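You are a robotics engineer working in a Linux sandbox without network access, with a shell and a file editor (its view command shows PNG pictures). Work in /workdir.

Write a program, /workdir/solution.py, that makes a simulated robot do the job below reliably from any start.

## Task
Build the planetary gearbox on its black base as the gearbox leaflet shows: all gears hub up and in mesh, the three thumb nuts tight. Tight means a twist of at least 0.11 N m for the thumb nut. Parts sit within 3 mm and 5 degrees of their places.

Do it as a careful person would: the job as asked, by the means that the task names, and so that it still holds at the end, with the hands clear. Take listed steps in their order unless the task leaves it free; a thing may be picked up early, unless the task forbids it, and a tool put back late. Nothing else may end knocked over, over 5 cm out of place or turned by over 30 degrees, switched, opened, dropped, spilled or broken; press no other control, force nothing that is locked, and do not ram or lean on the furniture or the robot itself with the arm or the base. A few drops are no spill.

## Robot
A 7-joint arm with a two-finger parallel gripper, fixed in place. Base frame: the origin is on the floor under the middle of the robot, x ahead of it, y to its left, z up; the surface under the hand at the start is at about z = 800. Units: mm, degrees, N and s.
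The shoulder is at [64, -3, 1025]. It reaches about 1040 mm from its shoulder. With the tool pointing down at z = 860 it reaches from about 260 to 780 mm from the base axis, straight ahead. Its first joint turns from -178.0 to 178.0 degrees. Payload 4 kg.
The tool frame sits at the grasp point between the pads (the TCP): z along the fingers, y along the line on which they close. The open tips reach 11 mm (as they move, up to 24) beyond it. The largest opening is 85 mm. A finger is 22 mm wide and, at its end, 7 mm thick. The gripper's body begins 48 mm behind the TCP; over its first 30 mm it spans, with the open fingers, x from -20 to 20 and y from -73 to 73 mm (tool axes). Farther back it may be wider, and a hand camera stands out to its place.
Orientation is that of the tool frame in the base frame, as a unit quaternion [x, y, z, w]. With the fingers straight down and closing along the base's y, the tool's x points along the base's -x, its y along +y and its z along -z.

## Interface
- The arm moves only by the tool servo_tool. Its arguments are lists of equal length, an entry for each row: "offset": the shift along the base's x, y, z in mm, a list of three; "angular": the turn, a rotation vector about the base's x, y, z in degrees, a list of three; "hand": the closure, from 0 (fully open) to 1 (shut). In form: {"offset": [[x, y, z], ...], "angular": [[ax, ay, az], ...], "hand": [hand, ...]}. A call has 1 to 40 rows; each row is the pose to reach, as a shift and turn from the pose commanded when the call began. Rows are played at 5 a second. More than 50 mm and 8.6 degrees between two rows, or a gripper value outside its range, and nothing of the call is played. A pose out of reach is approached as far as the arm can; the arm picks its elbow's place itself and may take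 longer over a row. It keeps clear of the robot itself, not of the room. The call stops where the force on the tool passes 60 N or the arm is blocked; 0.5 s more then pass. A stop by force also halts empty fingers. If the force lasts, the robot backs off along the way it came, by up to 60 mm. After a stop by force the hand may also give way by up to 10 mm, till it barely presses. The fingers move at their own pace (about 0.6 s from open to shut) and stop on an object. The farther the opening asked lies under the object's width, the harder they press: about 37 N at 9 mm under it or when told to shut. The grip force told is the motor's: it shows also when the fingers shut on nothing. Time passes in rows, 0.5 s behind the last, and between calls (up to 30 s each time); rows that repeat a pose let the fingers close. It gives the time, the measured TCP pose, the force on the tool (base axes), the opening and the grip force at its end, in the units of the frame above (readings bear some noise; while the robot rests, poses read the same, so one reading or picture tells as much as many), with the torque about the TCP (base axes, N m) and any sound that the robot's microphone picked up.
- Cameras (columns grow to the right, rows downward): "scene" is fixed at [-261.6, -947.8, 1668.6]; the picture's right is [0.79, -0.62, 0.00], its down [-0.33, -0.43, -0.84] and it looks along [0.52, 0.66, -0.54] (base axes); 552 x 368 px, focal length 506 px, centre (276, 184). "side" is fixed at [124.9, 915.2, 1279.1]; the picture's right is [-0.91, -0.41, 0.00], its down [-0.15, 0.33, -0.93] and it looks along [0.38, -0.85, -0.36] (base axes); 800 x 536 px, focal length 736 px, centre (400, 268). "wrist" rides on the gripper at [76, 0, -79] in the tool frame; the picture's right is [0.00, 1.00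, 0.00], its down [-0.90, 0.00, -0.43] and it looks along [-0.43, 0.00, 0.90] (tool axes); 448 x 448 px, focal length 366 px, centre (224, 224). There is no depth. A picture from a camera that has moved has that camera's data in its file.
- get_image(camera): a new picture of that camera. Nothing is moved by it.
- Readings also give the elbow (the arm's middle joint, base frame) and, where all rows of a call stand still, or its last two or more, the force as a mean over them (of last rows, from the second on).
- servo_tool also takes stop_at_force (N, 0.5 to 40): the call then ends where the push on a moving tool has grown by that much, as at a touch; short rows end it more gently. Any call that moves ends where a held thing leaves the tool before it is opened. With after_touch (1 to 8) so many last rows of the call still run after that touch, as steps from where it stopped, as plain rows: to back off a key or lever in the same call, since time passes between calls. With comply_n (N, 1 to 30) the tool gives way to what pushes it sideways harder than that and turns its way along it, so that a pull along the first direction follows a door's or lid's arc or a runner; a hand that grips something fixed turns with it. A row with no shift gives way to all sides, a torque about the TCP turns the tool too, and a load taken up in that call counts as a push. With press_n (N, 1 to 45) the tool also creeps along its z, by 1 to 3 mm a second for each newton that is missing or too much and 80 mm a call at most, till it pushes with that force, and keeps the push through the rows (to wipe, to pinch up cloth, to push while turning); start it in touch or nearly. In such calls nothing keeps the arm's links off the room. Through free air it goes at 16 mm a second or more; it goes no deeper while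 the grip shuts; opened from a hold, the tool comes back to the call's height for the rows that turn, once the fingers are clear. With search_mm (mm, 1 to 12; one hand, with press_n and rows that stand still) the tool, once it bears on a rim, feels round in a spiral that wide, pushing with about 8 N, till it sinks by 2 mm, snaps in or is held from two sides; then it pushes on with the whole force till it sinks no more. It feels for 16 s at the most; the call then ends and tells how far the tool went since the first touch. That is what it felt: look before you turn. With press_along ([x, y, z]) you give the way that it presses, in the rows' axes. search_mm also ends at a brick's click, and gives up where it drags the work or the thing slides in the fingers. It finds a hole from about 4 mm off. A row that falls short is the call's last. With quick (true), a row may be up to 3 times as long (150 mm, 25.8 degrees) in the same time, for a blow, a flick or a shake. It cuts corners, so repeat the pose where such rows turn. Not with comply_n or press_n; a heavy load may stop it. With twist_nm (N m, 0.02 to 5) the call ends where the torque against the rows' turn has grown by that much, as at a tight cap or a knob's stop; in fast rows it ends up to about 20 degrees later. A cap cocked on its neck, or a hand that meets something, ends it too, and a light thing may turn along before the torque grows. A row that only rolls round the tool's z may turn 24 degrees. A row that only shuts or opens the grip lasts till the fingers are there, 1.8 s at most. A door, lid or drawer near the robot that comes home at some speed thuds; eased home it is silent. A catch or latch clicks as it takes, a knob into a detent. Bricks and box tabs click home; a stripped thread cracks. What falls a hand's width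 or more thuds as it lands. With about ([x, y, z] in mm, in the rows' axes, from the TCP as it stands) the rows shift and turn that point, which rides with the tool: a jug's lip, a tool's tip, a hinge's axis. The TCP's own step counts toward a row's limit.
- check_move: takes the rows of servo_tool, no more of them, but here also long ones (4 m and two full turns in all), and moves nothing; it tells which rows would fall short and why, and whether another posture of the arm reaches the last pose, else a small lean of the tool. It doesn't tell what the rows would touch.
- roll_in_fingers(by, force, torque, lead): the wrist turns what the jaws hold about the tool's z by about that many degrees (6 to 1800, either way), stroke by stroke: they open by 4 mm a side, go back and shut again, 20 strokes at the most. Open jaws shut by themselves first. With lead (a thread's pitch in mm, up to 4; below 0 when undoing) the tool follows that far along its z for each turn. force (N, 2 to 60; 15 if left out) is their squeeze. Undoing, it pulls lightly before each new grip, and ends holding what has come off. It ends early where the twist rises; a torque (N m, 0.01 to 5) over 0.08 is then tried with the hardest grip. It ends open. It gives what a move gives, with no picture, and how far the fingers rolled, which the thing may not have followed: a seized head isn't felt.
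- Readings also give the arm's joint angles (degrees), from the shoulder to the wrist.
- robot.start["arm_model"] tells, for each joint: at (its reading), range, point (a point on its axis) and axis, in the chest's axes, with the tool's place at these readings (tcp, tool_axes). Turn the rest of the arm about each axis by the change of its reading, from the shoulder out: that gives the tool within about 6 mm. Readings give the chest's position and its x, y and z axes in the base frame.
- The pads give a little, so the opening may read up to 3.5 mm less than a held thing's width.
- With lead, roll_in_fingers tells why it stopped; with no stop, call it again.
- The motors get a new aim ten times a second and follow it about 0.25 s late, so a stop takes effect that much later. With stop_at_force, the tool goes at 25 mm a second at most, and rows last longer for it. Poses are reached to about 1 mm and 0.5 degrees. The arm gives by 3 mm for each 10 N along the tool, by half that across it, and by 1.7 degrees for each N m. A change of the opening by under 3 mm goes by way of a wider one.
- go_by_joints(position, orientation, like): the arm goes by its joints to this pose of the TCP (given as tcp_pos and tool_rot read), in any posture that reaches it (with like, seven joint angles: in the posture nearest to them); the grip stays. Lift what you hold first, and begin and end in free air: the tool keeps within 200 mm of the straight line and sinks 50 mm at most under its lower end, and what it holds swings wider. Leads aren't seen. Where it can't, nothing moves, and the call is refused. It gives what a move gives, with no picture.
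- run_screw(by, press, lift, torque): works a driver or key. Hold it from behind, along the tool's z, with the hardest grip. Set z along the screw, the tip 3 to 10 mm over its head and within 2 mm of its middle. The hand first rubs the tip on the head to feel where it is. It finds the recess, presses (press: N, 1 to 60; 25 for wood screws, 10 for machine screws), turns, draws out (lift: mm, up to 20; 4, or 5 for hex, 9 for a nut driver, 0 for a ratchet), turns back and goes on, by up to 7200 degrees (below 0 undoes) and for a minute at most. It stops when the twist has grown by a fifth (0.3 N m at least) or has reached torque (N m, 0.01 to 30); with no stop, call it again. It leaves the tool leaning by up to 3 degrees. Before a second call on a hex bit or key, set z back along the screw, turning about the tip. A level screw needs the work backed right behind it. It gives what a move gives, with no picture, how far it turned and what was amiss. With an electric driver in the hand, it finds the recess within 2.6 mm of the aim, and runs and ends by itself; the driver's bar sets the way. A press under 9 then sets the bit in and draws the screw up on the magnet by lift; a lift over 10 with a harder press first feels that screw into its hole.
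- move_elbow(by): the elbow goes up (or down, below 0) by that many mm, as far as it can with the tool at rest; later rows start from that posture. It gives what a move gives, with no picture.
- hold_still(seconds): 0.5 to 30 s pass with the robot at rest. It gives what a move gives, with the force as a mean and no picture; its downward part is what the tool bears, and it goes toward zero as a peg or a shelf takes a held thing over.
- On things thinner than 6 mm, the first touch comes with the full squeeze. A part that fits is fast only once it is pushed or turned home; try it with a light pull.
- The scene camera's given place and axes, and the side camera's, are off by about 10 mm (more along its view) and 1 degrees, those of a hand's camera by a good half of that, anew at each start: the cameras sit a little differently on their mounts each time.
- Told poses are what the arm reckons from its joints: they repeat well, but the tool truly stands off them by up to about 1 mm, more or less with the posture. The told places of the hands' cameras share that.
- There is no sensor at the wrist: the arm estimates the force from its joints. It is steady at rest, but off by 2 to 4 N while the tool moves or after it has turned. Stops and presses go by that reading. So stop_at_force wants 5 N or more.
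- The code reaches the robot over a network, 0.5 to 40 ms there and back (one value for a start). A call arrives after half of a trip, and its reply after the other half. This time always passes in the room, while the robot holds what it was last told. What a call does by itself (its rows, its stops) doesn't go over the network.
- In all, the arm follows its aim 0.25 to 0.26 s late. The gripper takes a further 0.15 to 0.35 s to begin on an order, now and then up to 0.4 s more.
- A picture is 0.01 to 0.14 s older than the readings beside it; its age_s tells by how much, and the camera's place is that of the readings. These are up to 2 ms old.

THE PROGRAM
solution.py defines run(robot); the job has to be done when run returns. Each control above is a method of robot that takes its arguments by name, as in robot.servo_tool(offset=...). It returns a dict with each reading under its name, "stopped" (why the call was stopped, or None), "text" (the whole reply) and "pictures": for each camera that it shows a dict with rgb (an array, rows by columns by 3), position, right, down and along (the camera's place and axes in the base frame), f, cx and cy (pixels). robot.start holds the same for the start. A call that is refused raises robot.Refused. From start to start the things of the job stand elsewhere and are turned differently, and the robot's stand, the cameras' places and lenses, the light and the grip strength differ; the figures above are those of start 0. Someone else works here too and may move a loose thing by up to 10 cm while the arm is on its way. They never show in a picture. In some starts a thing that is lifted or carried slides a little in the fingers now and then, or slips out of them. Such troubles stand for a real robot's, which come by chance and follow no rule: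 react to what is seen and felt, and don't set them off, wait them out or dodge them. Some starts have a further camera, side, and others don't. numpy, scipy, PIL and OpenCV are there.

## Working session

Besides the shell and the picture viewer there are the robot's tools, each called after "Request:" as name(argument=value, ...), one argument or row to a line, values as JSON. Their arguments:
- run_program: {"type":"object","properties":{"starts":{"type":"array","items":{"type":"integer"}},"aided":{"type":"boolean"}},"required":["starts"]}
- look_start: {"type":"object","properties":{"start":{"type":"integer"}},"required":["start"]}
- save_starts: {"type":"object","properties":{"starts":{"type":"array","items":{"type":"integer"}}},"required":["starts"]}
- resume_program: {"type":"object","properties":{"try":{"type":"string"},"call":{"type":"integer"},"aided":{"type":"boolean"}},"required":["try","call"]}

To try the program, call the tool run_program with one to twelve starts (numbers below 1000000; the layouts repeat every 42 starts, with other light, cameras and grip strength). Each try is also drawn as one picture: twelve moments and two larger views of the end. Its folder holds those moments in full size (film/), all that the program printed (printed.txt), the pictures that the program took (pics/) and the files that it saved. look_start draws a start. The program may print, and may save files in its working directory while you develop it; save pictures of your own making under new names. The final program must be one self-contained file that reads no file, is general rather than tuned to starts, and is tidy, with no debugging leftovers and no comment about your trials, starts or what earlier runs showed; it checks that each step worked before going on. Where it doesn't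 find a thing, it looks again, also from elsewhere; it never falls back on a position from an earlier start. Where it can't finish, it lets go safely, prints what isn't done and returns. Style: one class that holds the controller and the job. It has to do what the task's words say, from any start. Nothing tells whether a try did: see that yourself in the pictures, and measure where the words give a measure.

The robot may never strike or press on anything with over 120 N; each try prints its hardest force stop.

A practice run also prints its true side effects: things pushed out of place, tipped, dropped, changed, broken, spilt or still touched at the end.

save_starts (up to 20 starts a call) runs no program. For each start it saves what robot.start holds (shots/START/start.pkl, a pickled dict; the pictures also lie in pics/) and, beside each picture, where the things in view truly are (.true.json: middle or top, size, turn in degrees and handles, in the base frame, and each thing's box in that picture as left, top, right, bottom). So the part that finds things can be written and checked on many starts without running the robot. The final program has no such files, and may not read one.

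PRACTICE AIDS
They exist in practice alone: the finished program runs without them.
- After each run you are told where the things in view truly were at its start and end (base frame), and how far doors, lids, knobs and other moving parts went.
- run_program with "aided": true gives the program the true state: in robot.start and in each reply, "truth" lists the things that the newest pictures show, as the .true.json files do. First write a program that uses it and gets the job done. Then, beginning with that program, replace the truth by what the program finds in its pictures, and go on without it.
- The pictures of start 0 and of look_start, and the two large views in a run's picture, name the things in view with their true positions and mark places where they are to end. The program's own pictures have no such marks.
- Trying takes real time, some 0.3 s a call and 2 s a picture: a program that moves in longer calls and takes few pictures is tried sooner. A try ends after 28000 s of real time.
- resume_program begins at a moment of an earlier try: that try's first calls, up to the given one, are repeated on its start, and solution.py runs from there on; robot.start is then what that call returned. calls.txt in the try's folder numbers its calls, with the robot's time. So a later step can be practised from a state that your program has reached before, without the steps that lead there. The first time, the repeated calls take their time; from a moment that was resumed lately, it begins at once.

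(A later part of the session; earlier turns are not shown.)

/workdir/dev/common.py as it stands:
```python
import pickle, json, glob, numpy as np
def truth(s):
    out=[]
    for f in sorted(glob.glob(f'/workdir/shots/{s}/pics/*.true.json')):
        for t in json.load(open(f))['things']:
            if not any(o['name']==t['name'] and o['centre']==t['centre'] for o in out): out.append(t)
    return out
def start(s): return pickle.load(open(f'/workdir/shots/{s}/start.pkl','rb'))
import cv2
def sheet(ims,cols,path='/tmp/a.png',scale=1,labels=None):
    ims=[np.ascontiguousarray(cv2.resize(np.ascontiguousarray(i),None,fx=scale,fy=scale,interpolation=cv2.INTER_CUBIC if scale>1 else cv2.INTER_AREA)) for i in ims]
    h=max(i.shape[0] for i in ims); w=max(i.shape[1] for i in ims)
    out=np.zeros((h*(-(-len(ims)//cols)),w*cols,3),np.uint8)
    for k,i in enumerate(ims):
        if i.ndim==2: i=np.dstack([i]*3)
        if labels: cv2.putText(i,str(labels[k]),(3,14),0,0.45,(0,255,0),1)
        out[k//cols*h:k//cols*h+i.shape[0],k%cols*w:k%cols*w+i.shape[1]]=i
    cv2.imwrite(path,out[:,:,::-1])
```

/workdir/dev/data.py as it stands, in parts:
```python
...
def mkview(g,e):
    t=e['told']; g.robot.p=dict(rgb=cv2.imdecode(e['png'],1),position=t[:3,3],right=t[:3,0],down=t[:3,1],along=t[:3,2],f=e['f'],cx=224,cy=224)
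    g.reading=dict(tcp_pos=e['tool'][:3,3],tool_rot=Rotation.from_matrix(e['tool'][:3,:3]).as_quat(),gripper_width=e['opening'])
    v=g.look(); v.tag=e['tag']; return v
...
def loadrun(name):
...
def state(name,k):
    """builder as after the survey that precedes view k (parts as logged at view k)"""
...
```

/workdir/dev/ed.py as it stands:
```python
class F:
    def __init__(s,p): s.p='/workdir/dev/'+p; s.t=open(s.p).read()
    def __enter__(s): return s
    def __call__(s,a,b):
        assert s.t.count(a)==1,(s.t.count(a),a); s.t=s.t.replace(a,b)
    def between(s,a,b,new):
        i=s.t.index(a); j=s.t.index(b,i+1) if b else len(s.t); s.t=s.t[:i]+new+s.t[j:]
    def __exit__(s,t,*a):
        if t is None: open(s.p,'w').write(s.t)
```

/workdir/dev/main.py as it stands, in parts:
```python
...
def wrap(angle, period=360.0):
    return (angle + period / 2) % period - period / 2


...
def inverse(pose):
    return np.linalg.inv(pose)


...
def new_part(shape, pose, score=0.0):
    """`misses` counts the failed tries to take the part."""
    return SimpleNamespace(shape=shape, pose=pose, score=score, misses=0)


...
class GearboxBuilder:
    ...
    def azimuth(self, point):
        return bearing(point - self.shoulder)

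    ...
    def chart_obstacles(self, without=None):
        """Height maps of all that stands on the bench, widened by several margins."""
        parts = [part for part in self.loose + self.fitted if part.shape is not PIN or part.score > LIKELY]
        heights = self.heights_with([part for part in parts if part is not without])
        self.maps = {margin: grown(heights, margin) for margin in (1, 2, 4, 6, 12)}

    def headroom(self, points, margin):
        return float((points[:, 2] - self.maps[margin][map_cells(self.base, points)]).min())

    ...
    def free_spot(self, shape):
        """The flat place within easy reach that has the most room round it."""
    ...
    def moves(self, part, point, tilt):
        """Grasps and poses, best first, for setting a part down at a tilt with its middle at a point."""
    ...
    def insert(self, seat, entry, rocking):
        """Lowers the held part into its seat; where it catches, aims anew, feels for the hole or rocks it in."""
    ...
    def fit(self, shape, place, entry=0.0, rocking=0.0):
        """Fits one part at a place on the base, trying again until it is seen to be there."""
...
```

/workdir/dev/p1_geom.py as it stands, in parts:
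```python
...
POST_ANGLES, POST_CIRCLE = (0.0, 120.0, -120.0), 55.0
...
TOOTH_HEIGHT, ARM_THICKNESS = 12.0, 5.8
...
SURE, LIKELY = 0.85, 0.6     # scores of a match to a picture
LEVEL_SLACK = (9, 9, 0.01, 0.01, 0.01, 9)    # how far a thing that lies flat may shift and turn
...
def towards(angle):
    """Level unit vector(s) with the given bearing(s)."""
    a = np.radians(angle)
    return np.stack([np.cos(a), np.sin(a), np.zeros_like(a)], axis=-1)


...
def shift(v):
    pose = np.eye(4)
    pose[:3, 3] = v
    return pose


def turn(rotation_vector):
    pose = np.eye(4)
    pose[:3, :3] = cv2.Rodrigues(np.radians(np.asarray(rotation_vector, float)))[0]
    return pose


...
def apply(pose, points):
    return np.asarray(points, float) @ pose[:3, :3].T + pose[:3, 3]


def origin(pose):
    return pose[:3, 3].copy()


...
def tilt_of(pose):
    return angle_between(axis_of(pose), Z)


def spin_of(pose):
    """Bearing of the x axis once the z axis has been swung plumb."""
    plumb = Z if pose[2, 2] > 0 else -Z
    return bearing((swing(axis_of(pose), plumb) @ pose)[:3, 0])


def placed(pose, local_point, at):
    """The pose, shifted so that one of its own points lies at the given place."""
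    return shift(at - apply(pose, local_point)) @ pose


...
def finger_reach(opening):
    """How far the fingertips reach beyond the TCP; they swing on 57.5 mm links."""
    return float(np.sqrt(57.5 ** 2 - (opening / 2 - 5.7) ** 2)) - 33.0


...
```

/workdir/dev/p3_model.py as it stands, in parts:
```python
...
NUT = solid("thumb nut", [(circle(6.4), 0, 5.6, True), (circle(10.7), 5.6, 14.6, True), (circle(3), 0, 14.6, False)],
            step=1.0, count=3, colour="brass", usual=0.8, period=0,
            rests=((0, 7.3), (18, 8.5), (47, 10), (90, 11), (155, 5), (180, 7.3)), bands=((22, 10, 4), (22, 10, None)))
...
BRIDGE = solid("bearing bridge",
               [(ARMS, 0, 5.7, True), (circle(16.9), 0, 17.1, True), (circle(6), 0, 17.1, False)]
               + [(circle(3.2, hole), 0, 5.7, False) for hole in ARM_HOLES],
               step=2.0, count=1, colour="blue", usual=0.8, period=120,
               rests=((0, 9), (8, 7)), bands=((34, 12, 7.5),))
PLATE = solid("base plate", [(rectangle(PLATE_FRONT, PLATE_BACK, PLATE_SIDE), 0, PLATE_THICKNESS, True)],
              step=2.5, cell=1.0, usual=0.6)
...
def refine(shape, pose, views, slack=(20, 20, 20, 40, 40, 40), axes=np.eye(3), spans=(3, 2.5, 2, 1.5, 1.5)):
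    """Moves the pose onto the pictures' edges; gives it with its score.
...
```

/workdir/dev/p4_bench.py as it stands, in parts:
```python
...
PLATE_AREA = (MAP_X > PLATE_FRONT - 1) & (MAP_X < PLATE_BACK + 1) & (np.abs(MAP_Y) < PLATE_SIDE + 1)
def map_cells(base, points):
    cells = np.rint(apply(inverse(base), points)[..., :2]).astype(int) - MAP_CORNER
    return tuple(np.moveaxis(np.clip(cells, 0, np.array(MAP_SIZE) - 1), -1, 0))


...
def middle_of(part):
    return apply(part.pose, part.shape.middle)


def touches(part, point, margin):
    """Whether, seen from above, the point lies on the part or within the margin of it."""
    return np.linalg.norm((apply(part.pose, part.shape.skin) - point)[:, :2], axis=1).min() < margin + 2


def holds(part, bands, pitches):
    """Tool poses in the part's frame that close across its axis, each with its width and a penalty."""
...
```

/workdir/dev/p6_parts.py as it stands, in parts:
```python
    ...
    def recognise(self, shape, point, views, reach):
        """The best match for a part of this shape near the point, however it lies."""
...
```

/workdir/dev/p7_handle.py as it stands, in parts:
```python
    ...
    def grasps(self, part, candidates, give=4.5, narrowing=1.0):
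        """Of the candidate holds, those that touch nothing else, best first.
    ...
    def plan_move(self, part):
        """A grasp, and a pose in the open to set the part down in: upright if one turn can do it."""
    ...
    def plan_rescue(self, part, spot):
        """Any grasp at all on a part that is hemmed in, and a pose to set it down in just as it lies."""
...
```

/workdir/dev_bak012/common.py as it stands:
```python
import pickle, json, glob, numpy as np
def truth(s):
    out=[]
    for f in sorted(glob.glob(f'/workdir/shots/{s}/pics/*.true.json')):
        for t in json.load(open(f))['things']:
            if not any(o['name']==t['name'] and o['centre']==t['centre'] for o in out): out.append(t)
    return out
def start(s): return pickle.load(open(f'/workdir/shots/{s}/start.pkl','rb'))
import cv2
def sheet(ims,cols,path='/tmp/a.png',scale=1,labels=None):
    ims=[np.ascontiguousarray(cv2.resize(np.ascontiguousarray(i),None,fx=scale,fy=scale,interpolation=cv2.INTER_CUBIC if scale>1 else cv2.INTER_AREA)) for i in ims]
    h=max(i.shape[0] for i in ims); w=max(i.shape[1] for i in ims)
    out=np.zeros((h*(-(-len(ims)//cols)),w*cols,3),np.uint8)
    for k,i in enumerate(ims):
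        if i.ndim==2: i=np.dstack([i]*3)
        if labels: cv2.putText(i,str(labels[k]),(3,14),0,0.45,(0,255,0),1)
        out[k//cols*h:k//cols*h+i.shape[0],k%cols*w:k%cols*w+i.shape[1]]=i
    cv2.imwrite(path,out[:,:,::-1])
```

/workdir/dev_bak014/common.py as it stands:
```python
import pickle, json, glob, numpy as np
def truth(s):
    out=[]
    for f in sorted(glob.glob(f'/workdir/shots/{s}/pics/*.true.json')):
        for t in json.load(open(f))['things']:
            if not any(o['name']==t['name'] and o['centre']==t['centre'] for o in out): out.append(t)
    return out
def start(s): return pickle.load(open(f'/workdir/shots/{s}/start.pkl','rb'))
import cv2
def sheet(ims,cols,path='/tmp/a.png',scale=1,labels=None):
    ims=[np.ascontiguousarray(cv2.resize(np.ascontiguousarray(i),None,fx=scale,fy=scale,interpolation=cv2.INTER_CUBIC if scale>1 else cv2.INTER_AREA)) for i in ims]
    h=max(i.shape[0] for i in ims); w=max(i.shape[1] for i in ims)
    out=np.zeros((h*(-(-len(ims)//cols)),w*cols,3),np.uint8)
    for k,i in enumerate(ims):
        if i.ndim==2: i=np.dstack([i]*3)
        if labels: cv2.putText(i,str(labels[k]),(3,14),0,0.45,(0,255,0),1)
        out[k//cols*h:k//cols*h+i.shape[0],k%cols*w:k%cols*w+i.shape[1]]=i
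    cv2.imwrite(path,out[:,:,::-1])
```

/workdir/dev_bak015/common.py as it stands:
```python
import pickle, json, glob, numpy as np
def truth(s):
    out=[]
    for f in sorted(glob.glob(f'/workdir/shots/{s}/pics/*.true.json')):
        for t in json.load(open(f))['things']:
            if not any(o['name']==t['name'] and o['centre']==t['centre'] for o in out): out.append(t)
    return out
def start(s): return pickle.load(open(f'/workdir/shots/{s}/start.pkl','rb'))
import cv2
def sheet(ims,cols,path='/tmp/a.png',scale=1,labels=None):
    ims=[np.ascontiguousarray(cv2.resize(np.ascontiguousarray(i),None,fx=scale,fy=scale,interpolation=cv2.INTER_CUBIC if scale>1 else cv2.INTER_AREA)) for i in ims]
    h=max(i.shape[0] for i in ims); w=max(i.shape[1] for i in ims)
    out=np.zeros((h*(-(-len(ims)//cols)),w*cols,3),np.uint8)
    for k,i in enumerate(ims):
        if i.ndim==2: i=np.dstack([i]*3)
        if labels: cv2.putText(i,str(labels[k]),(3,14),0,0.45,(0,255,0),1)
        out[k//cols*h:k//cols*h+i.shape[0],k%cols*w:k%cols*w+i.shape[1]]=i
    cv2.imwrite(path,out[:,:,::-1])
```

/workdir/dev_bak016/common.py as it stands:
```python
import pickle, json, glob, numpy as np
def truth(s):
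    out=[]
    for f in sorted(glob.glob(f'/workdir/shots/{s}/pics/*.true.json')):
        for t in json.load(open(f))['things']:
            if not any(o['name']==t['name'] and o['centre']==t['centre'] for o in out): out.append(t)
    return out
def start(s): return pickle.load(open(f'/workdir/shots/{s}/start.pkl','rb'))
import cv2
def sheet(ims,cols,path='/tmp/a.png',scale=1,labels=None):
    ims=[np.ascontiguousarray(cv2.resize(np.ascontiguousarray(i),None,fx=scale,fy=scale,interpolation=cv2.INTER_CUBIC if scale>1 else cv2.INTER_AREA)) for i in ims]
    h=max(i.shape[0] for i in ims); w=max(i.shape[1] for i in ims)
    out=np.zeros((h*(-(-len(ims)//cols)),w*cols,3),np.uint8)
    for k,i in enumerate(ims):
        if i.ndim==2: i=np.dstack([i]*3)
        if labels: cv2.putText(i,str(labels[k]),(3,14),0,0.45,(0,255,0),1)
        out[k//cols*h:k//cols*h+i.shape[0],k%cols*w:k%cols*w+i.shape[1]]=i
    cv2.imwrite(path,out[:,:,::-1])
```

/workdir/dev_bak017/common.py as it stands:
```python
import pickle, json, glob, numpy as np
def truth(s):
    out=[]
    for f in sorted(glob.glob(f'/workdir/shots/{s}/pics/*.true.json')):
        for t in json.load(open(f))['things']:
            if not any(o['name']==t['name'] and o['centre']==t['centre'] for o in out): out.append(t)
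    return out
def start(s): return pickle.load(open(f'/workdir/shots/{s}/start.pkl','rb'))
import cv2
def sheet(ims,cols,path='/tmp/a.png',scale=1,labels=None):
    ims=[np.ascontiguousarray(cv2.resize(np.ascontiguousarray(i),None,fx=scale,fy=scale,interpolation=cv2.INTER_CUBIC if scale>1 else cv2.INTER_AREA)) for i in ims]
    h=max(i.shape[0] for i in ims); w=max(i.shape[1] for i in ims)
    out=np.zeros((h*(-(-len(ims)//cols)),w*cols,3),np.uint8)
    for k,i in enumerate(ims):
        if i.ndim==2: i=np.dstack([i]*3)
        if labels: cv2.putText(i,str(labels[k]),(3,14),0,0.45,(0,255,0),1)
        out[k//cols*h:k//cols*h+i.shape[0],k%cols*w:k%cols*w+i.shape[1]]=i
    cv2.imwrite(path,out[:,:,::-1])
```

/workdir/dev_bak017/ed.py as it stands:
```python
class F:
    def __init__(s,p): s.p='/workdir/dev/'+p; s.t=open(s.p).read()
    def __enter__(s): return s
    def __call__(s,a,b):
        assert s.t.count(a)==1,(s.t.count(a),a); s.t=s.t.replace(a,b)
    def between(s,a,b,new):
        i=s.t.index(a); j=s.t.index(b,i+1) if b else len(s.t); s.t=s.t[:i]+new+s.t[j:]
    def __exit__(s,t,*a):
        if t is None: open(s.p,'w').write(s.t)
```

```bash
cd /workdir/dev; export OMP_NUM_THREADS=1 OPENBLAS_NUM_THREADS=1; cat > /tmp/e.py <<'E'
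import sys; sys.path.insert(0,'/workdir/dev')
from ed import F
with F('p5_arm.py') as f:
    f("""        scores, plate = max(trials, key=lambda trial: trial[0].max())
        plate, score = refine(PLATE, shift(offsets[scores.argmax()]) @ plate, views, LEVEL_SLACK)
""","""        scores, turned = max(trials, key=lambda trial: trial[0].max())
        plate, score = best_fit(refine(PLATE, pose, views, LEVEL_SLACK)
                                for pose in (plate, shift(offsets[scores.argmax()]) @ turned))
""")
with F('p3_model.py') as f:
    f("def level_grid(",'''def best_fit(fits):
    return max(fits, key=lambda fit: fit[1])


def level_grid(''')
    f("""               step=2.0, count=1, colour="blue", usual=0.8, period=120,
               rests=((0, 9), (8, 7)), bands=((34, 12, 7.5),))""","""               step=2.0, count=1, colour="blue", usual=0.8, period=120, alike=4,
               rests=((0, 9), (8, 7), (180, 9), (168, 10), (22, 18), (42, 28), (65, 37), (145, 25), (120, 36)),
               bands=((34, 12, 7.5),))""")
    f("""            step=1.0, count=3, colour="brass", usual=0.8, period=0,
""","""            step=1.0, count=3, colour="brass", usual=0.8, period=0, alike=6,
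""")
    f("cell=0.4, **facts):","cell=0.4, alike=1, **facts):")
    f("small=radius < 20, corner","small=radius < 20, alike=alike, corner")
    f("""    `period` is the turn after which the part looks the same (0 if it is round). `rests` lists
    the tilts and heights of the middle at which it can lie. `bands` are the cylinders by which it
    can be held (diameter, height, lowest level for the fingers); it is fitted by the first.
    `usual` is the score of a good match to a picture.
""","""    `period` is the turn after which the part looks the same (0 if it is round). `rests` lists
    the tilts and heights of the middle at which it can lie; the first `alike` of them are easily
    confused. `bands` are the cylinders by which it can be held (diameter, height, lowest level for
    the fingers); it is fitted by the first. `usual` is the score of a good match to a picture.
""")
with F('p6_parts.py') as f:
    f("""        for rests in (shape.rests[:1], shape.rests[1:2], shape.rests[2:]):
            if rests and (part.score < SURE or shape is NUT):
""","""        for tried, end in ((0, 1), (1, max(shape.alike, 2)), (max(shape.alike, 2), None)):
            rests = shape.rests[tried:end]
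            if rests and (part.score < SURE or tried < shape.alike):
""")
with F('p4_bench.py') as f:
    f("""    best = max((refine(shape, pose, views, slack) for _, pose in trials), key=lambda fit: fit[1])
    return max(best, refine(shape, best[0], views, slack, spans=(6, 5, 4, 3, 2, 1.5)), key=lambda fit: fit[1])
""","""    best = best_fit(refine(shape, pose, views, slack) for _, pose in trials)
    return best_fit([best, refine(shape, best[0], views, slack, spans=(6, 5, 4, 3, 2, 1.5))])
""")
    f("    return max(fits, key=lambda fit: fit[1])[0]","    return best_fit(fits)[0]")
    f("""    found, score = max((refine(shape, pose @ turn(Z * spin), views, slack=(0.6, 0.6, 0.5, 0.1, 0.1, 5))
                        for spin in spins), key=lambda fit: fit[1])
""","""    found, score = best_fit(refine(shape, pose @ turn(Z * spin), views, (0.6, 0.6, 0.5, 0.1, 0.1, 5)) for spin in spins)
""")
    f("def straddles(",'''def arm_holds():
    """Like holds, for the bridge on its back: across the end of an arm, with the fingers pointing at the hub."""
    for spin, pitch in itertools.product(POST_ANGLES, (118, 122, 126)):
        hold = placed(turn(Y * pitch) @ turn(X * 180), (finger_reach(ARM_WIDTH - 2) - 9) * Z,
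                      [POST_CIRCLE - 6, 0, ARM_THICKNESS / 2])
        yield turn(Z * spin) @ hold, ARM_WIDTH, 0


def straddles(''')
with F('p1_geom.py') as f:
    f("TOOTH_HEIGHT, ARM_THICKNESS = 12.0, 5.8\n","TOOTH_HEIGHT = 12.0\nARM_WIDTH, ARM_THICKNESS = 19.0, 5.8     # of the bridge\n")
with F('p7_handle.py') as f:
    f("if rest[0] in (0, 90, 180)]:","if rest[0] in (0, 65, 90, 180)]:")
E
python3 /tmp/e.py; cat > t30.py <<'E'
from data import *
import time
for n,ks in (('022_start114',[176,207,211,215,291]),('015_start71',None)):
    g,E=loadrun(n)
    if ks is None: ks=[k for k in range(357,len(E)) if E[k]['tag']=='inspect' and E[k-1]['tag']!='inspect'][:2]; print(ks,len(E))
    for k in ks:
        g,E,_=state(n,k); V=[mkview(g,e) for e in E[k:k+2]]
        p=[p for p in g.loose if p.shape is BRIDGE][0]; t=time.time()
        r=g.recognise(BRIDGE,middle_of(p),V,9); print(n,k,middle_of(r),round(tilt_of(r.pose),1),round(r.score,2),round(time.time()-t))
E
python3 t30.py; python3 t28.py 022_start114,2,BRIDGE 022_start114,4,BRIDGE
```

```text
022_start114 176 [551.65 -86.42 816.88] 179.8 1.06 2
022_start114 207 [551.38 -86.43 816.47] 179.7 1.05 3
022_start114 211 [556.89 -88.06 816.9 ] 179.8 1.08 2
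022_start114 215 [560.17 -95.12 816.99] 179.7 1.07 2
022_start114 291 [561.26 -99.81 817.08] 179.7 1.06 2
[383, 386] 410
015_start71 383 [605.8   93.57 817.49] 179.9 1.08 3
015_start71 386 [605.79  93.8  817.78] 179.8 1.09 3
022_start114 2 18s [[553.0, -88.0, 813.0], [563.0, -56.0, 813.0]] idge [552 -87 817] t179 s1.06
022_start114 4 18s [[562.0, -101.0, 813.0], [566.0, -58.0, 813.0]] idge [ 562 -100  818] t180 s1.07
```

```bash
cd /workdir/dev; export OMP_NUM_THREADS=1 OPENBLAS_NUM_THREADS=1; cat > /tmp/e.py <<'E'
import sys; sys.path.insert(0,'/workdir/dev')
from ed import F
with F('p3_model.py') as f:
    f("(65, 37), (145, 25), (120, 36)),\n               bands","(TOPPLING, 38), (145, 25), (120, 36)),\n               bands")
with F('p1_geom.py') as f:
    f("NUT_PITCH =","TOPPLING = 68                # a tilt from which the bridge, set on two arms, tips onto its underside\nNUT_PITCH =")
with F('p4_bench.py') as f:
    f.between("def arm_holds(","def straddles(",'''def arm_holds(pitches):
    """Like holds, but across the end of one of the bridge's arms."""
    for spin, pitch, aside in itertools.product(POST_ANGLES, pitches, (0, -4, 4)):
        hold = placed(turn(Y * pitch) @ turn(X * 180), [aside, 0, finger_reach(ARM_WIDTH - 2) - 9],
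                      [POST_CIRCLE - 6, 0, ARM_THICKNESS / 2])
        if hold[0, 2] < 0.4:
            yield from ((turn(Z * spin) @ hold @ turn(Z * roll), ARM_WIDTH, 10 + abs(aside)) for roll in (0, 180))


''')
with F('p7_handle.py') as f:
    f("if rest[0] in (0, 65, 90, 180)]:","if rest[0] in (0, TOPPLING, 90, 180)):")
    f("for tilt, height in [rest for rest","for tilt, height in sorted(rest for rest")
    f("""            found = []
            for grasp in itertools.islice(self.grasps(part, holds(part, part.shape.bands, pitches)), 60):
""","""            found, candidates = [], list(holds(part, part.shape.bands, pitches))
            candidates += arm_holds(pitches) if part.shape is BRIDGE else []
            for grasp in itertools.islice(self.grasps(part, candidates), 60):
""")
with F('p6_parts.py') as f:
    f("""        \"\"\"A match counts for more where something has newly come to lie.\"\"\"
        match.score *= 1.6 if any(touches(match, point, 1) for point in self.arrivals) else 1
""","""        \"\"\"A match for a small part counts for more where something has newly come to lie.\"\"\"
        match.score *= 1.6 if match.shape.small and any(touches(match, point, 1) for point in self.arrivals) else 1
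""")
E
python3 /tmp/e.py; cat > t30.py <<'E'
from data import *
import time
def ps(p): return f"{origin(p)} tilt {tilt_of(p):.1f} spin {spin_of(p):.1f}"
rng=np.random.default_rng(0)
for n,k in (('022_start114',176),('015_start71',383)):
    g,E,_=state(n,k); V=[mkview(g,e) for e in E[k:k+2]]
    p=[p for p in g.loose if p.shape is BRIDGE][0]; t=time.time()
    r=g.recognise(BRIDGE,middle_of(p)+31*towards(spin_of(p.pose)),V,9); print('false',round(r.score,2),round(time.time()-t))
    r=g.recognise(BRIDGE,middle_of(p),V,9); p.pose=r.pose
    for i in range(16):
        g.chart_obstacles(without=p); t=time.time()
        grasp,target=g.plan_move(p)
        print(middle_of(p).round(),None if grasp is None else (grasp.width,round(180-tilt_of(p.pose@grasp.hold)),round(180-tilt_of(target@grasp.hold)),ps(target)),round(time.time()-t))
        while True:
            c=apply(g.base,[rng.uniform(-130,130),rng.uniform(-400,150),0]); pose=shift(np.r_[c[:2],0])@turn(Z*rng.uniform(0,120))@turn(X*180)
            pts=apply(pose,BRIDGE.skin); pose=shift(-g.headroom(pts,1)*Z)@pose
            if pose[2,3]<g.bench+26: break
        p.pose=pose
E
python3 t30.py
```

```text
false 0.29 13
[552. -86. 817.] (19.0, 60, 52, '[ 463.86 -242.61  843.16] tilt 68.0 spin -120.0') 0
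[ 548. -197.  816.] (19.0, 60, 52, '[ 463.86 -242.61  843.16] tilt 68.0 spin 120.0') 0
[387. 102. 808.] (19.0, 60, 52, '[ 463.86 -242.61  843.16] tilt 68.0 spin -120.0') 0
[ 606. -327.  808.] (19.0, 50, 62, '[ 463.86 -242.61  843.16] tilt 68.0 spin 0.0') 0
[ 461. -113.  816.] (19.0, 60, 52, '[ 463.86 -242.61  843.16] tilt 68.0 spin 120.0') 0
[ 543. -135.  816.] (19.0, 60, 52, '[ 463.86 -242.61  843.16] tilt 68.0 spin -0.0') 0
[ 562. -132.  816.] (19.0, 60, 52, '[ 463.86 -242.61  843.16] tilt 68.0 spin 120.0') 0
[570. -57. 816.] (19.0, 30, 30, '[ 467.83 -235.75  825.91] tilt 180.0 spin 100.0') 0
[ 614. -221.  808.] (19.0, 0, 0, '[ 467.83 -235.75  825.91] tilt 180.0 spin 80.0') 1
[445. 136. 808.] None 0
[ 470. -263.  816.] (19.0, 60, 52, '[ 463.86 -242.61  843.16] tilt 68.0 spin -120.0') 0
[ 590. -219.  816.] (19.0, 50, 62, '[ 463.86 -242.61  843.16] tilt 68.0 spin 120.0') 0
[ 488. -237.  816.] (19.0, 50, 62, '[ 463.86 -242.61  843.16] tilt 68.0 spin 120.0') 0
[ 534. -181.  816.] (19.0, 0, 0, '[ 467.83 -235.75  825.91] tilt 180.0 spin 80.0') 1
[435. 172. 816.] (19.0, 0, 0, '[ 467.83 -235.75  825.91] tilt 180.0 spin -40.0') 1
[497. 179. 816.] (19.0, 0, 0, '[ 467.83 -235.75  825.91] tilt 180.0 spin 20.0') 1
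false 0.24 11
[606.  94. 817.] (19.0, 50, 62, '[ 579.03 -291.86  843.97] tilt 68.0 spin 0.0') 0
[708.  95. 818.] (19.0, 60, 52, '[ 586.95 -278.13  843.97] tilt 68.0 spin 60.0') 0
[522.  90. 809.] (19.0, 60, 52, '[ 579.03 -291.86  843.97] tilt 68.0 spin -120.0') 0
[ 697. -181.  809.] (19.0, 0, 0, '[ 582.99 -285.    826.72] tilt 180.0 spin -20.0') 1
[692.  63. 809.] (19.0, 0, 0, '[ 582.99 -285.    826.72] tilt 180.0 spin 160.0') 0
[494. -42. 809.] (19.0, 10, 10, '[ 582.99 -285.    826.72] tilt 180.0 spin 40.0') 1
[490. -49. 809.] (19.0, 60, 52, '[ 579.03 -291.86  843.97] tilt 68.0 spin 120.0') 0
[ 573. -208.  817.] (19.0, 60, 52, '[ 579.03 -291.86  843.97] tilt 68.0 spin -0.0') 0
[ 629. -303.  817.] (19.0, 0, 0, '[ 582.99 -285.    826.72] tilt 180.0 spin 40.0') 1
[ 714. -321.  809.] (19.0, 20, 20, '[ 582.99 -285.    826.72] tilt 180.0 spin -20.0') 1
[ 732. -242.  809.] (19.0, 10, 10, '[ 582.99 -285.    826.72] tilt 180.0 spin 100.0') 1
[ 697. -217.  809.] (19.0, 10, 10, '[ 582.99 -285.    826.72] tilt 180.0 spin 100.0') 1
[ 486. -244.  817.] (19.0, 0, 0, '[ 582.99 -285.    826.72] tilt 180.0 spin 40.0') 1
[ 653. -294.  817.] (19.0, 50, 62, '[ 579.03 -291.86  843.97] tilt 68.0 spin 0.0') 0
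[ 728. -375.  809.] (19.0, 50, 62, '[ 579.03 -291.86  843.97] tilt 68.0 spin -120.0') 0
[ 498. -236.  817.] (19.0, 0, 0, '[ 582.99 -285.    826.72] tilt 180.0 spin 40.0') 1
```

```bash
cd /workdir/dev; export OMP_NUM_THREADS=1 OPENBLAS_NUM_THREADS=1; cat > t30.py <<'E'
from data import *
import time
for n,k in (('022_start114',176),('015_start71',383),('017_start95',139),('022_start109',141)):
    g,E,_=state(n,k); g.loose=[p for p in g.loose if p.shape is not BRIDGE]; g.chart_obstacles()
    spot=g.free_spot(BRIDGE); print(n,spot,g.azimuth(spot),np.linalg.norm((spot-g.shoulder)[:2]))
    for s in range(0,120,10):
        p=new_part(BRIDGE,placed(turn(Z*(s+g.azimuth(spot)))@turn(X*180),BRIDGE.middle,spot+8.5*Z))
        m=next(g.moves(p,spot+38*Z,68),None); print(s,m and round(180-tilt_of(p.pose@m[0].hold)),end=' | ')
    print()
E
python3 t30.py
```

```text
022_start114 [ 467.83 -235.75  808.36] -30.033648435209457 471.1925287613634
0 60 | 10 60 | 20 60 | 30 50 | 40 50 | 50 50 | 60 None | 70 50 | 80 60 | 90 60 | 100 50 | 110 50 | 
015_start71 [ 582.99 -285.    809.17] -28.59616722233165 595.6492802542828
0 60 | 10 60 | 20 60 | 30 60 | 40 None | 50 None | 60 None | 70 None | 80 None | 90 50 | 100 None | 110 None | 
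017_start95 [652.77  37.89 808.27] 3.6462374485429296 593.8705148960707
0 60 | 10 60 | 20 60 | 30 60 | 40 None | 50 None | 60 None | 70 None | 80 None | 90 60 | 100 50 | 110 None | 
022_start109 [522.16 374.57 801.31] 39.02044700167164 595.1126082158894
0 60 | 10 60 | 20 60 | 30 60 | 40 None | 50 None | 60 None | 70 None | 80 None | 90 None | 100 None | 110 None | 
```

```bash
cd /workdir/dev; export OMP_NUM_THREADS=1 OPENBLAS_NUM_THREADS=1; cat > /tmp/e.py <<'E'
import sys; sys.path.insert(0,'/workdir/dev')
from ed import F
with F('p7_handle.py') as f:
    f.between("    def plan_move(","    def plan_rescue(",'''    def plan_move(self, part):
        """A grasp, and a pose in the open to set the part down in: upright, or else a turn nearer to that."""
        shape, spot = part.shape, self.free_spot(part.shape)
        stages = [(spot + height * Z, tilt) for tilt, height in sorted(shape.rests) if tilt in (0, TOPPLING, 90, 180)]
        dead_ends = []
        for k, (point, tilt) in enumerate(stages):
            for grasp, target in self.moves(part, point, tilt):
                if not any(lie_alike(shape, target, other) for other in dead_ends):
                    if tilt <= TOPPLING or any(self.moves(new_part(shape, target), *stages[k - 1])):
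                        return grasp, target
                    dead_ends.append(target)
        return self.plan_rescue(part, spot)

''')
with F('p4_bench.py') as f:
    f("def holds(",'''def lie_alike(shape, a, b):
    between = inverse(a) @ b
    return tilt_of(between) < 12 and (shape is not BRIDGE or abs(wrap(spin_of(between), shape.period)) < 12)


def holds(''')
E
python3 /tmp/e.py; cat > t30.py <<'E'
from data import *
import time
def ps(p): return f"{origin(p).round()} tilt {tilt_of(p):.0f} spin {spin_of(p):.0f}"
rng=np.random.default_rng(1)
for n,k in (('022_start114',176),('015_start71',383),('022_start109',141)):
    g,E,_=state(n,k); V=[mkview(g,e) for e in E[k:k+2]]
    p=[p for p in g.loose if p.shape is BRIDGE][0]; t=time.time()
    for i in range(25):
        while True:
            c=apply(g.base,[rng.uniform(-130,130),rng.uniform(-300,150),0]); pose=shift(np.r_[c[:2],0])@turn(Z*rng.uniform(0,120))@turn(X*180*(i%2))
            pts=apply(pose,BRIDGE.skin); pose=shift((g.floors[map_cells(g.base,pts)]*~PLATE_AREA[map_cells(g.base,pts)]-pts[:,2]).max()*Z)@pose
            if g.bench-1<pose[2,3]<g.bench+26 and not PLATE_AREA[map_cells(g.base,pts)].any(): break
        p.pose=pose
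        g.chart_obstacles(without=p); t=time.time()
        grasp,target=g.plan_move(p)
        print(f'NONE {apply(inverse(g.base),middle_of(p)).round()} {i%2}' if grasp is None else (round(grasp.width),round(tilt_of(target))),round(time.time()-t),end='; ')
    print()
E
python3 t30.py; sed -n '/^   #42[0-3]/p;/^   #43[1-3]/p' ../runs/022_start114/log.txt | cut -c1-250
```

```text
(34, 0) 1; (19, 180) 1; (34, 0) 1; (19, 68) 0; (34, 0) 1; (19, 180) 1; (34, 0) 0; (19, 68) 0; (34, 0) 1; (19, 180) 1; (34, 0) 1; (19, 68) 0; (34, 0) 1; NONE [ 94.  94. -58.] 1 0; (34, 0) 1; (19, 180) 1; (34, 0) 1; (19, 68) 0; (34, 0) 1; (19, 180) 1; (34, 0) 1; (19, 180) 1; (34, 0) 1; (19, 68) 0; (34, 0) 1; 
(34, 0) 1; (19, 180) 2; (34, 0) 1; (19, 180) 1; (34, 0) 0; (19, 180) 1; (34, 0) 1; (19, 68) 0; (34, 0) 1; (19, 180) 1; (34, 0) 1; (19, 68) 0; (34, 0) 1; (19, 180) 1; (34, 0) 1; (19, 180) 1; (34, 0) 1; (19, 180) 1; (34, 0) 1; (19, 68) 0; (34, 0) 1; (19, 180) 1; (34, 0) 1; (19, 180) 1; (34, 0) 1; 
(34, 0) 1; (19, 180) 1; (34, 0) 2; (19, 180) 1; (34, 0) 1; (19, 68) 0; (34, 0) 1; (19, 180) 1; (34, 0) 1; (19, 180) 1; (34, 0) 1; (19, 68) 0; (34, 0) 1; (19, 180) 1; (34, 0) 1; (19, 68) 0; (34, 0) 1; (19, 180) 1; (34, 0) 2; (19, 180) 1; (34, 0) 1; (19, 180) 1; (34, 0) 1; (19, 68) 0; (34, 0) 1; 
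   #420 839.5 servo 7r [  0.   0. 105.] [ 0.  0. -0.]  -> [512.9, -313.3, 974.3] F[1.0, -1.1, 0.0] T[0.23, 0.19, 0.01] w33.6/23.6 q[-35, 36, 0, 69, 0, 75, 0]  
   #421 842.0 go_by {} -> [512.6, 54.4, 977.1] F[2.0, -0.6, -0.1] T[0.17, 0.29, 0.04] w0.0/18.4 q[6, 23, -1, 90, 0, 67, 15]  
   #422 843.7 servo 3r [0. 0. 0.] [ 0. -0. -0.]  -> [512.7, 54.2, 977.4] F[0.9, 0.3, 0.9] T[-0.03, 0.11, 0.05] w38.1/0.0 q[6, 23, -1, 90, 0, 67, 15]  
   #423 845.2 servo 5r [-0.08 -0.03 48.  ] [ 0. -0. -0.]  -> [512.7, 54.3, 1025.5] F[2.0, -0.2, 0.5] T[0.11, 0.33, 0.06] w38.1/0.1 q[6, 21, -1, 84, 0, 75, 15]  
   #431 869.0 go_by {} -> [467.9, 23.8, 1007.3] F[-1.8, -0.4, 0.3] T[0.29, -0.32, -0.12] w85.1/0.0 q[5, 12, 2, 100, -1, 63, -130]  
   #433 884.2 go_by {} -> [470.2, 83.8, 1008.6] F[-1.1, -0.1, -0.2] T[0.28, -0.23, -0.23] w85.1/0.0 q[10, 14, -2, 98, 1, 63, 130]  
```

Request:
save_starts(
  starts=[107,201,202,203,204,205,206,207,208,209,210,211,212,213,214,215,216,217,218,219],
)

```text
shots/107: start.pkl, pics/000_scene.true.json, pics/000_wrist.true.json, pics/000_side.true.json
shots/201: start.pkl, pics/000_scene.true.json, pics/000_wrist.true.json, pics/000_side.true.json
shots/202: start.pkl, pics/000_scene.true.json, pics/000_wrist.true.json, pics/000_side.true.json
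shots/203: start.pkl, pics/000_scene.true.json, pics/000_wrist.true.json, pics/000_side.true.json
shots/204: start.pkl, pics/000_scene.true.json, pics/000_wrist.true.json, pics/000_side.true.json
shots/205: start.pkl, pics/000_scene.true.json, pics/000_wrist.true.json, pics/000_side.true.json
shots/206: start.pkl, pics/000_scene.true.json, pics/000_wrist.true.json, pics/000_side.true.json
shots/207: start.pkl, pics/000_scene.true.json, pics/000_wrist.true.json, pics/000_side.true.json
shots/208: start.pkl, pics/000_scene.true.json, pics/000_wrist.true.json, pics/000_side.true.json
shots/209: start.pkl, pics/000_scene.true.json, pics/000_wrist.true.json, pics/000_side.true.json
shots/210: start.pkl, pics/000_scene.true.json, pics/000_wrist.true.json, pics/000_side.true.json
shots/211: start.pkl, pics/000_scene.true.json, pics/000_wrist.true.json, pics/000_side.true.json
shots/212: start.pkl, pics/000_scene.true.json, pics/000_wrist.true.json, pics/000_side.true.json
shots/213: start.pkl, pics/000_scene.true.json, pics/000_wrist.true.json, pics/000_side.true.json
shots/214: start.pkl, pics/000_scene.true.json, pics/000_wrist.true.json, pics/000_side.true.json
shots/215: start.pkl, pics/000_scene.true.json, pics/000_wrist.true.json, pics/000_side.true.json
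shots/216: start.pkl, pics/000_scene.true.json, pics/000_wrist.true.json, pics/000_side.true.json
shots/217: start.pkl, pics/000_scene.true.json, pics/000_wrist.true.json, pics/000_side.true.json
shots/218: start.pkl, pics/000_scene.true.json, pics/000_wrist.true.json, pics/000_side.true.json
shots/219: start.pkl, pics/000_scene.true.json, pics/000_wrist.true.json, pics/000_side.true.json
```

Request:
save_starts(
  starts=[220,221,222,223,224,225,226,227,228,229,230,231,232,233,234,235,236,237,238,239],
)

```text
shots/220: start.pkl, pics/000_scene.true.json, pics/000_wrist.true.json, pics/000_side.true.json
shots/221: start.pkl, pics/000_scene.true.json, pics/000_wrist.true.json, pics/000_side.true.json
shots/222: start.pkl, pics/000_scene.true.json, pics/000_wrist.true.json, pics/000_side.true.json
shots/223: start.pkl, pics/000_scene.true.json, pics/000_wrist.true.json, pics/000_side.true.json
shots/224: start.pkl, pics/000_scene.true.json, pics/000_wrist.true.json, pics/000_side.true.json
shots/225: start.pkl, pics/000_scene.true.json, pics/000_wrist.true.json, pics/000_side.true.json
shots/226: start.pkl, pics/000_scene.true.json, pics/000_wrist.true.json, pics/000_side.true.json
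shots/227: start.pkl, pics/000_scene.true.json, pics/000_wrist.true.json, pics/000_side.true.json
shots/228: start.pkl, pics/000_scene.true.json, pics/000_wrist.true.json, pics/000_side.true.json
shots/229: start.pkl, pics/000_scene.true.json, pics/000_wrist.true.json, pics/000_side.true.json
shots/230: start.pkl, pics/000_scene.true.json, pics/000_wrist.true.json, pics/000_side.true.json
shots/231: start.pkl, pics/000_scene.true.json, pics/000_wrist.true.json, pics/000_side.true.json
shots/232: start.pkl, pics/000_scene.true.json, pics/000_wrist.true.json, pics/000_side.true.json
shots/233: start.pkl, pics/000_scene.true.json, pics/000_wrist.true.json, pics/000_side.true.json
shots/234: start.pkl, pics/000_scene.true.json, pics/000_wrist.true.json, pics/000_side.true.json
shots/235: start.pkl, pics/000_scene.true.json, pics/000_wrist.true.json, pics/000_side.true.json
shots/236: start.pkl, pics/000_scene.true.json, pics/000_wrist.true.json, pics/000_side.true.json
shots/237: start.pkl, pics/000_scene.true.json, pics/000_wrist.true.json, pics/000_side.true.json
shots/238: start.pkl, pics/000_scene.true.json, pics/000_wrist.true.json, pics/000_side.true.json
shots/239: start.pkl, pics/000_scene.true.json, pics/000_wrist.true.json, pics/000_side.true.json
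```

Request:
save_starts(
  starts=[240,241,242,243,244,245,246,247,248,249,250,251,252,253,254,255,256,257,258,259],
)

```text
shots/240: start.pkl, pics/000_scene.true.json, pics/000_wrist.true.json, pics/000_side.true.json
shots/241: start.pkl, pics/000_scene.true.json, pics/000_wrist.true.json, pics/000_side.true.json
shots/242: start.pkl, pics/000_scene.true.json, pics/000_wrist.true.json, pics/000_side.true.json
shots/243: start.pkl, pics/000_scene.true.json, pics/000_wrist.true.json, pics/000_side.true.json
shots/244: start.pkl, pics/000_scene.true.json, pics/000_wrist.true.json, pics/000_side.true.json
shots/245: start.pkl, pics/000_scene.true.json, pics/000_wrist.true.json, pics/000_side.true.json
shots/246: start.pkl, pics/000_scene.true.json, pics/000_wrist.true.json, pics/000_side.true.json
shots/247: start.pkl, pics/000_scene.true.json, pics/000_wrist.true.json, pics/000_side.true.json
shots/248: start.pkl, pics/000_scene.true.json, pics/000_wrist.true.json, pics/000_side.true.json
shots/249: start.pkl, pics/000_scene.true.json, pics/000_wrist.true.json, pics/000_side.true.json
shots/250: start.pkl, pics/000_scene.true.json, pics/000_wrist.true.json, pics/000_side.true.json
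shots/251: start.pkl, pics/000_scene.true.json, pics/000_wrist.true.json, pics/000_side.true.json
shots/252: start.pkl, pics/000_scene.true.json, pics/000_wrist.true.json, pics/000_side.true.json
shots/253: start.pkl, pics/000_scene.true.json, pics/000_wrist.true.json, pics/000_side.true.json
shots/254: start.pkl, pics/000_scene.true.json, pics/000_wrist.true.json, pics/000_side.true.json
shots/255: start.pkl, pics/000_scene.true.json, pics/000_wrist.true.json, pics/000_side.true.json
shots/256: start.pkl, pics/000_scene.true.json, pics/000_wrist.true.json, pics/000_side.true.json
shots/257: start.pkl, pics/000_scene.true.json, pics/000_wrist.true.json, pics/000_side.true.json
shots/258: start.pkl, pics/000_scene.true.json, pics/000_wrist.true.json, pics/000_side.true.json
shots/259: start.pkl, pics/000_scene.true.json, pics/000_wrist.true.json, pics/000_side.true.json
```

```bash
cd /workdir/dev; cat > t34.py <<'E'
from common import *
import os
R=[];I={}
for s in sorted(map(int,os.listdir('/workdir/shots'))):
    im=np.asarray(start(s)['pictures']['wrist']['rgb']).astype(np.float32); I[s]=im.astype(np.uint8)
    a=im[:280]; g=a.mean(2); m=g>np.percentile(g,75); c=np.median(a[m],axis=0)
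    noise=np.median(np.abs(cv2.Laplacian(g,-1))[m])
    G=im.mean(2)[280:]; sharp=np.percentile(np.abs(np.diff(G,axis=1)),99.7)/np.percentile(np.abs(G[:,6:]-G[:,:-6]),99)
    R.append((s,c.mean(),c[0]/c[2],c[1]/np.sqrt(c[0]*c[2]),noise,sharp))
R=np.array(R); pick=[]
for k,n in enumerate(['light','warm','green','noise','sharp'],1):
    o=R[np.argsort(R[:,k])]; print(n,[(int(r[0]),round(float(r[k]),2)) for r in np.r_[o[:5],o[-5:]]]); pick+=[int(o[0,0]),int(o[-1,0])]
print(R[R[:,0]==107])
sheet([I[s] for s in pick],5,scale=.7,labels=pick)
E
python3 t34.py
```

```text
light [(23, 93.33), (204, 106.0), (243, 107.33), (203, 112.33), (2, 123.0), (208, 216.67), (35, 217.33), (11, 218.67), (14, 219.33), (107, 227.67)]
warm [(38, 1.08), (28, 1.08), (237, 1.1), (228, 1.1), (95, 1.11), (22, 1.31), (6, 1.31), (206, 1.32), (35, 1.35), (229, 1.36)]
green [(256, 1.01), (27, 1.01), (229, 1.02), (44, 1.02), (236, 1.02), (202, 1.06), (221, 1.06), (23, 1.06), (25, 1.06), (248, 1.07)]
noise [(26, 1.33), (228, 1.33), (20, 1.33), (3, 1.33), (236, 1.33), (235, 5.0), (37, 5.0), (256, 5.0), (38, 5.0), (243, 5.67)]
sharp [(259, 0.35), (40, 0.37), (20, 0.38), (28, 0.38), (217, 0.38), (251, 1.04), (27, 1.08), (211, 1.08), (226, 1.09), (229, 1.12)]
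[[107.         227.66667175   1.28426397   1.04366839   1.66668701
    1.02226031]]
```

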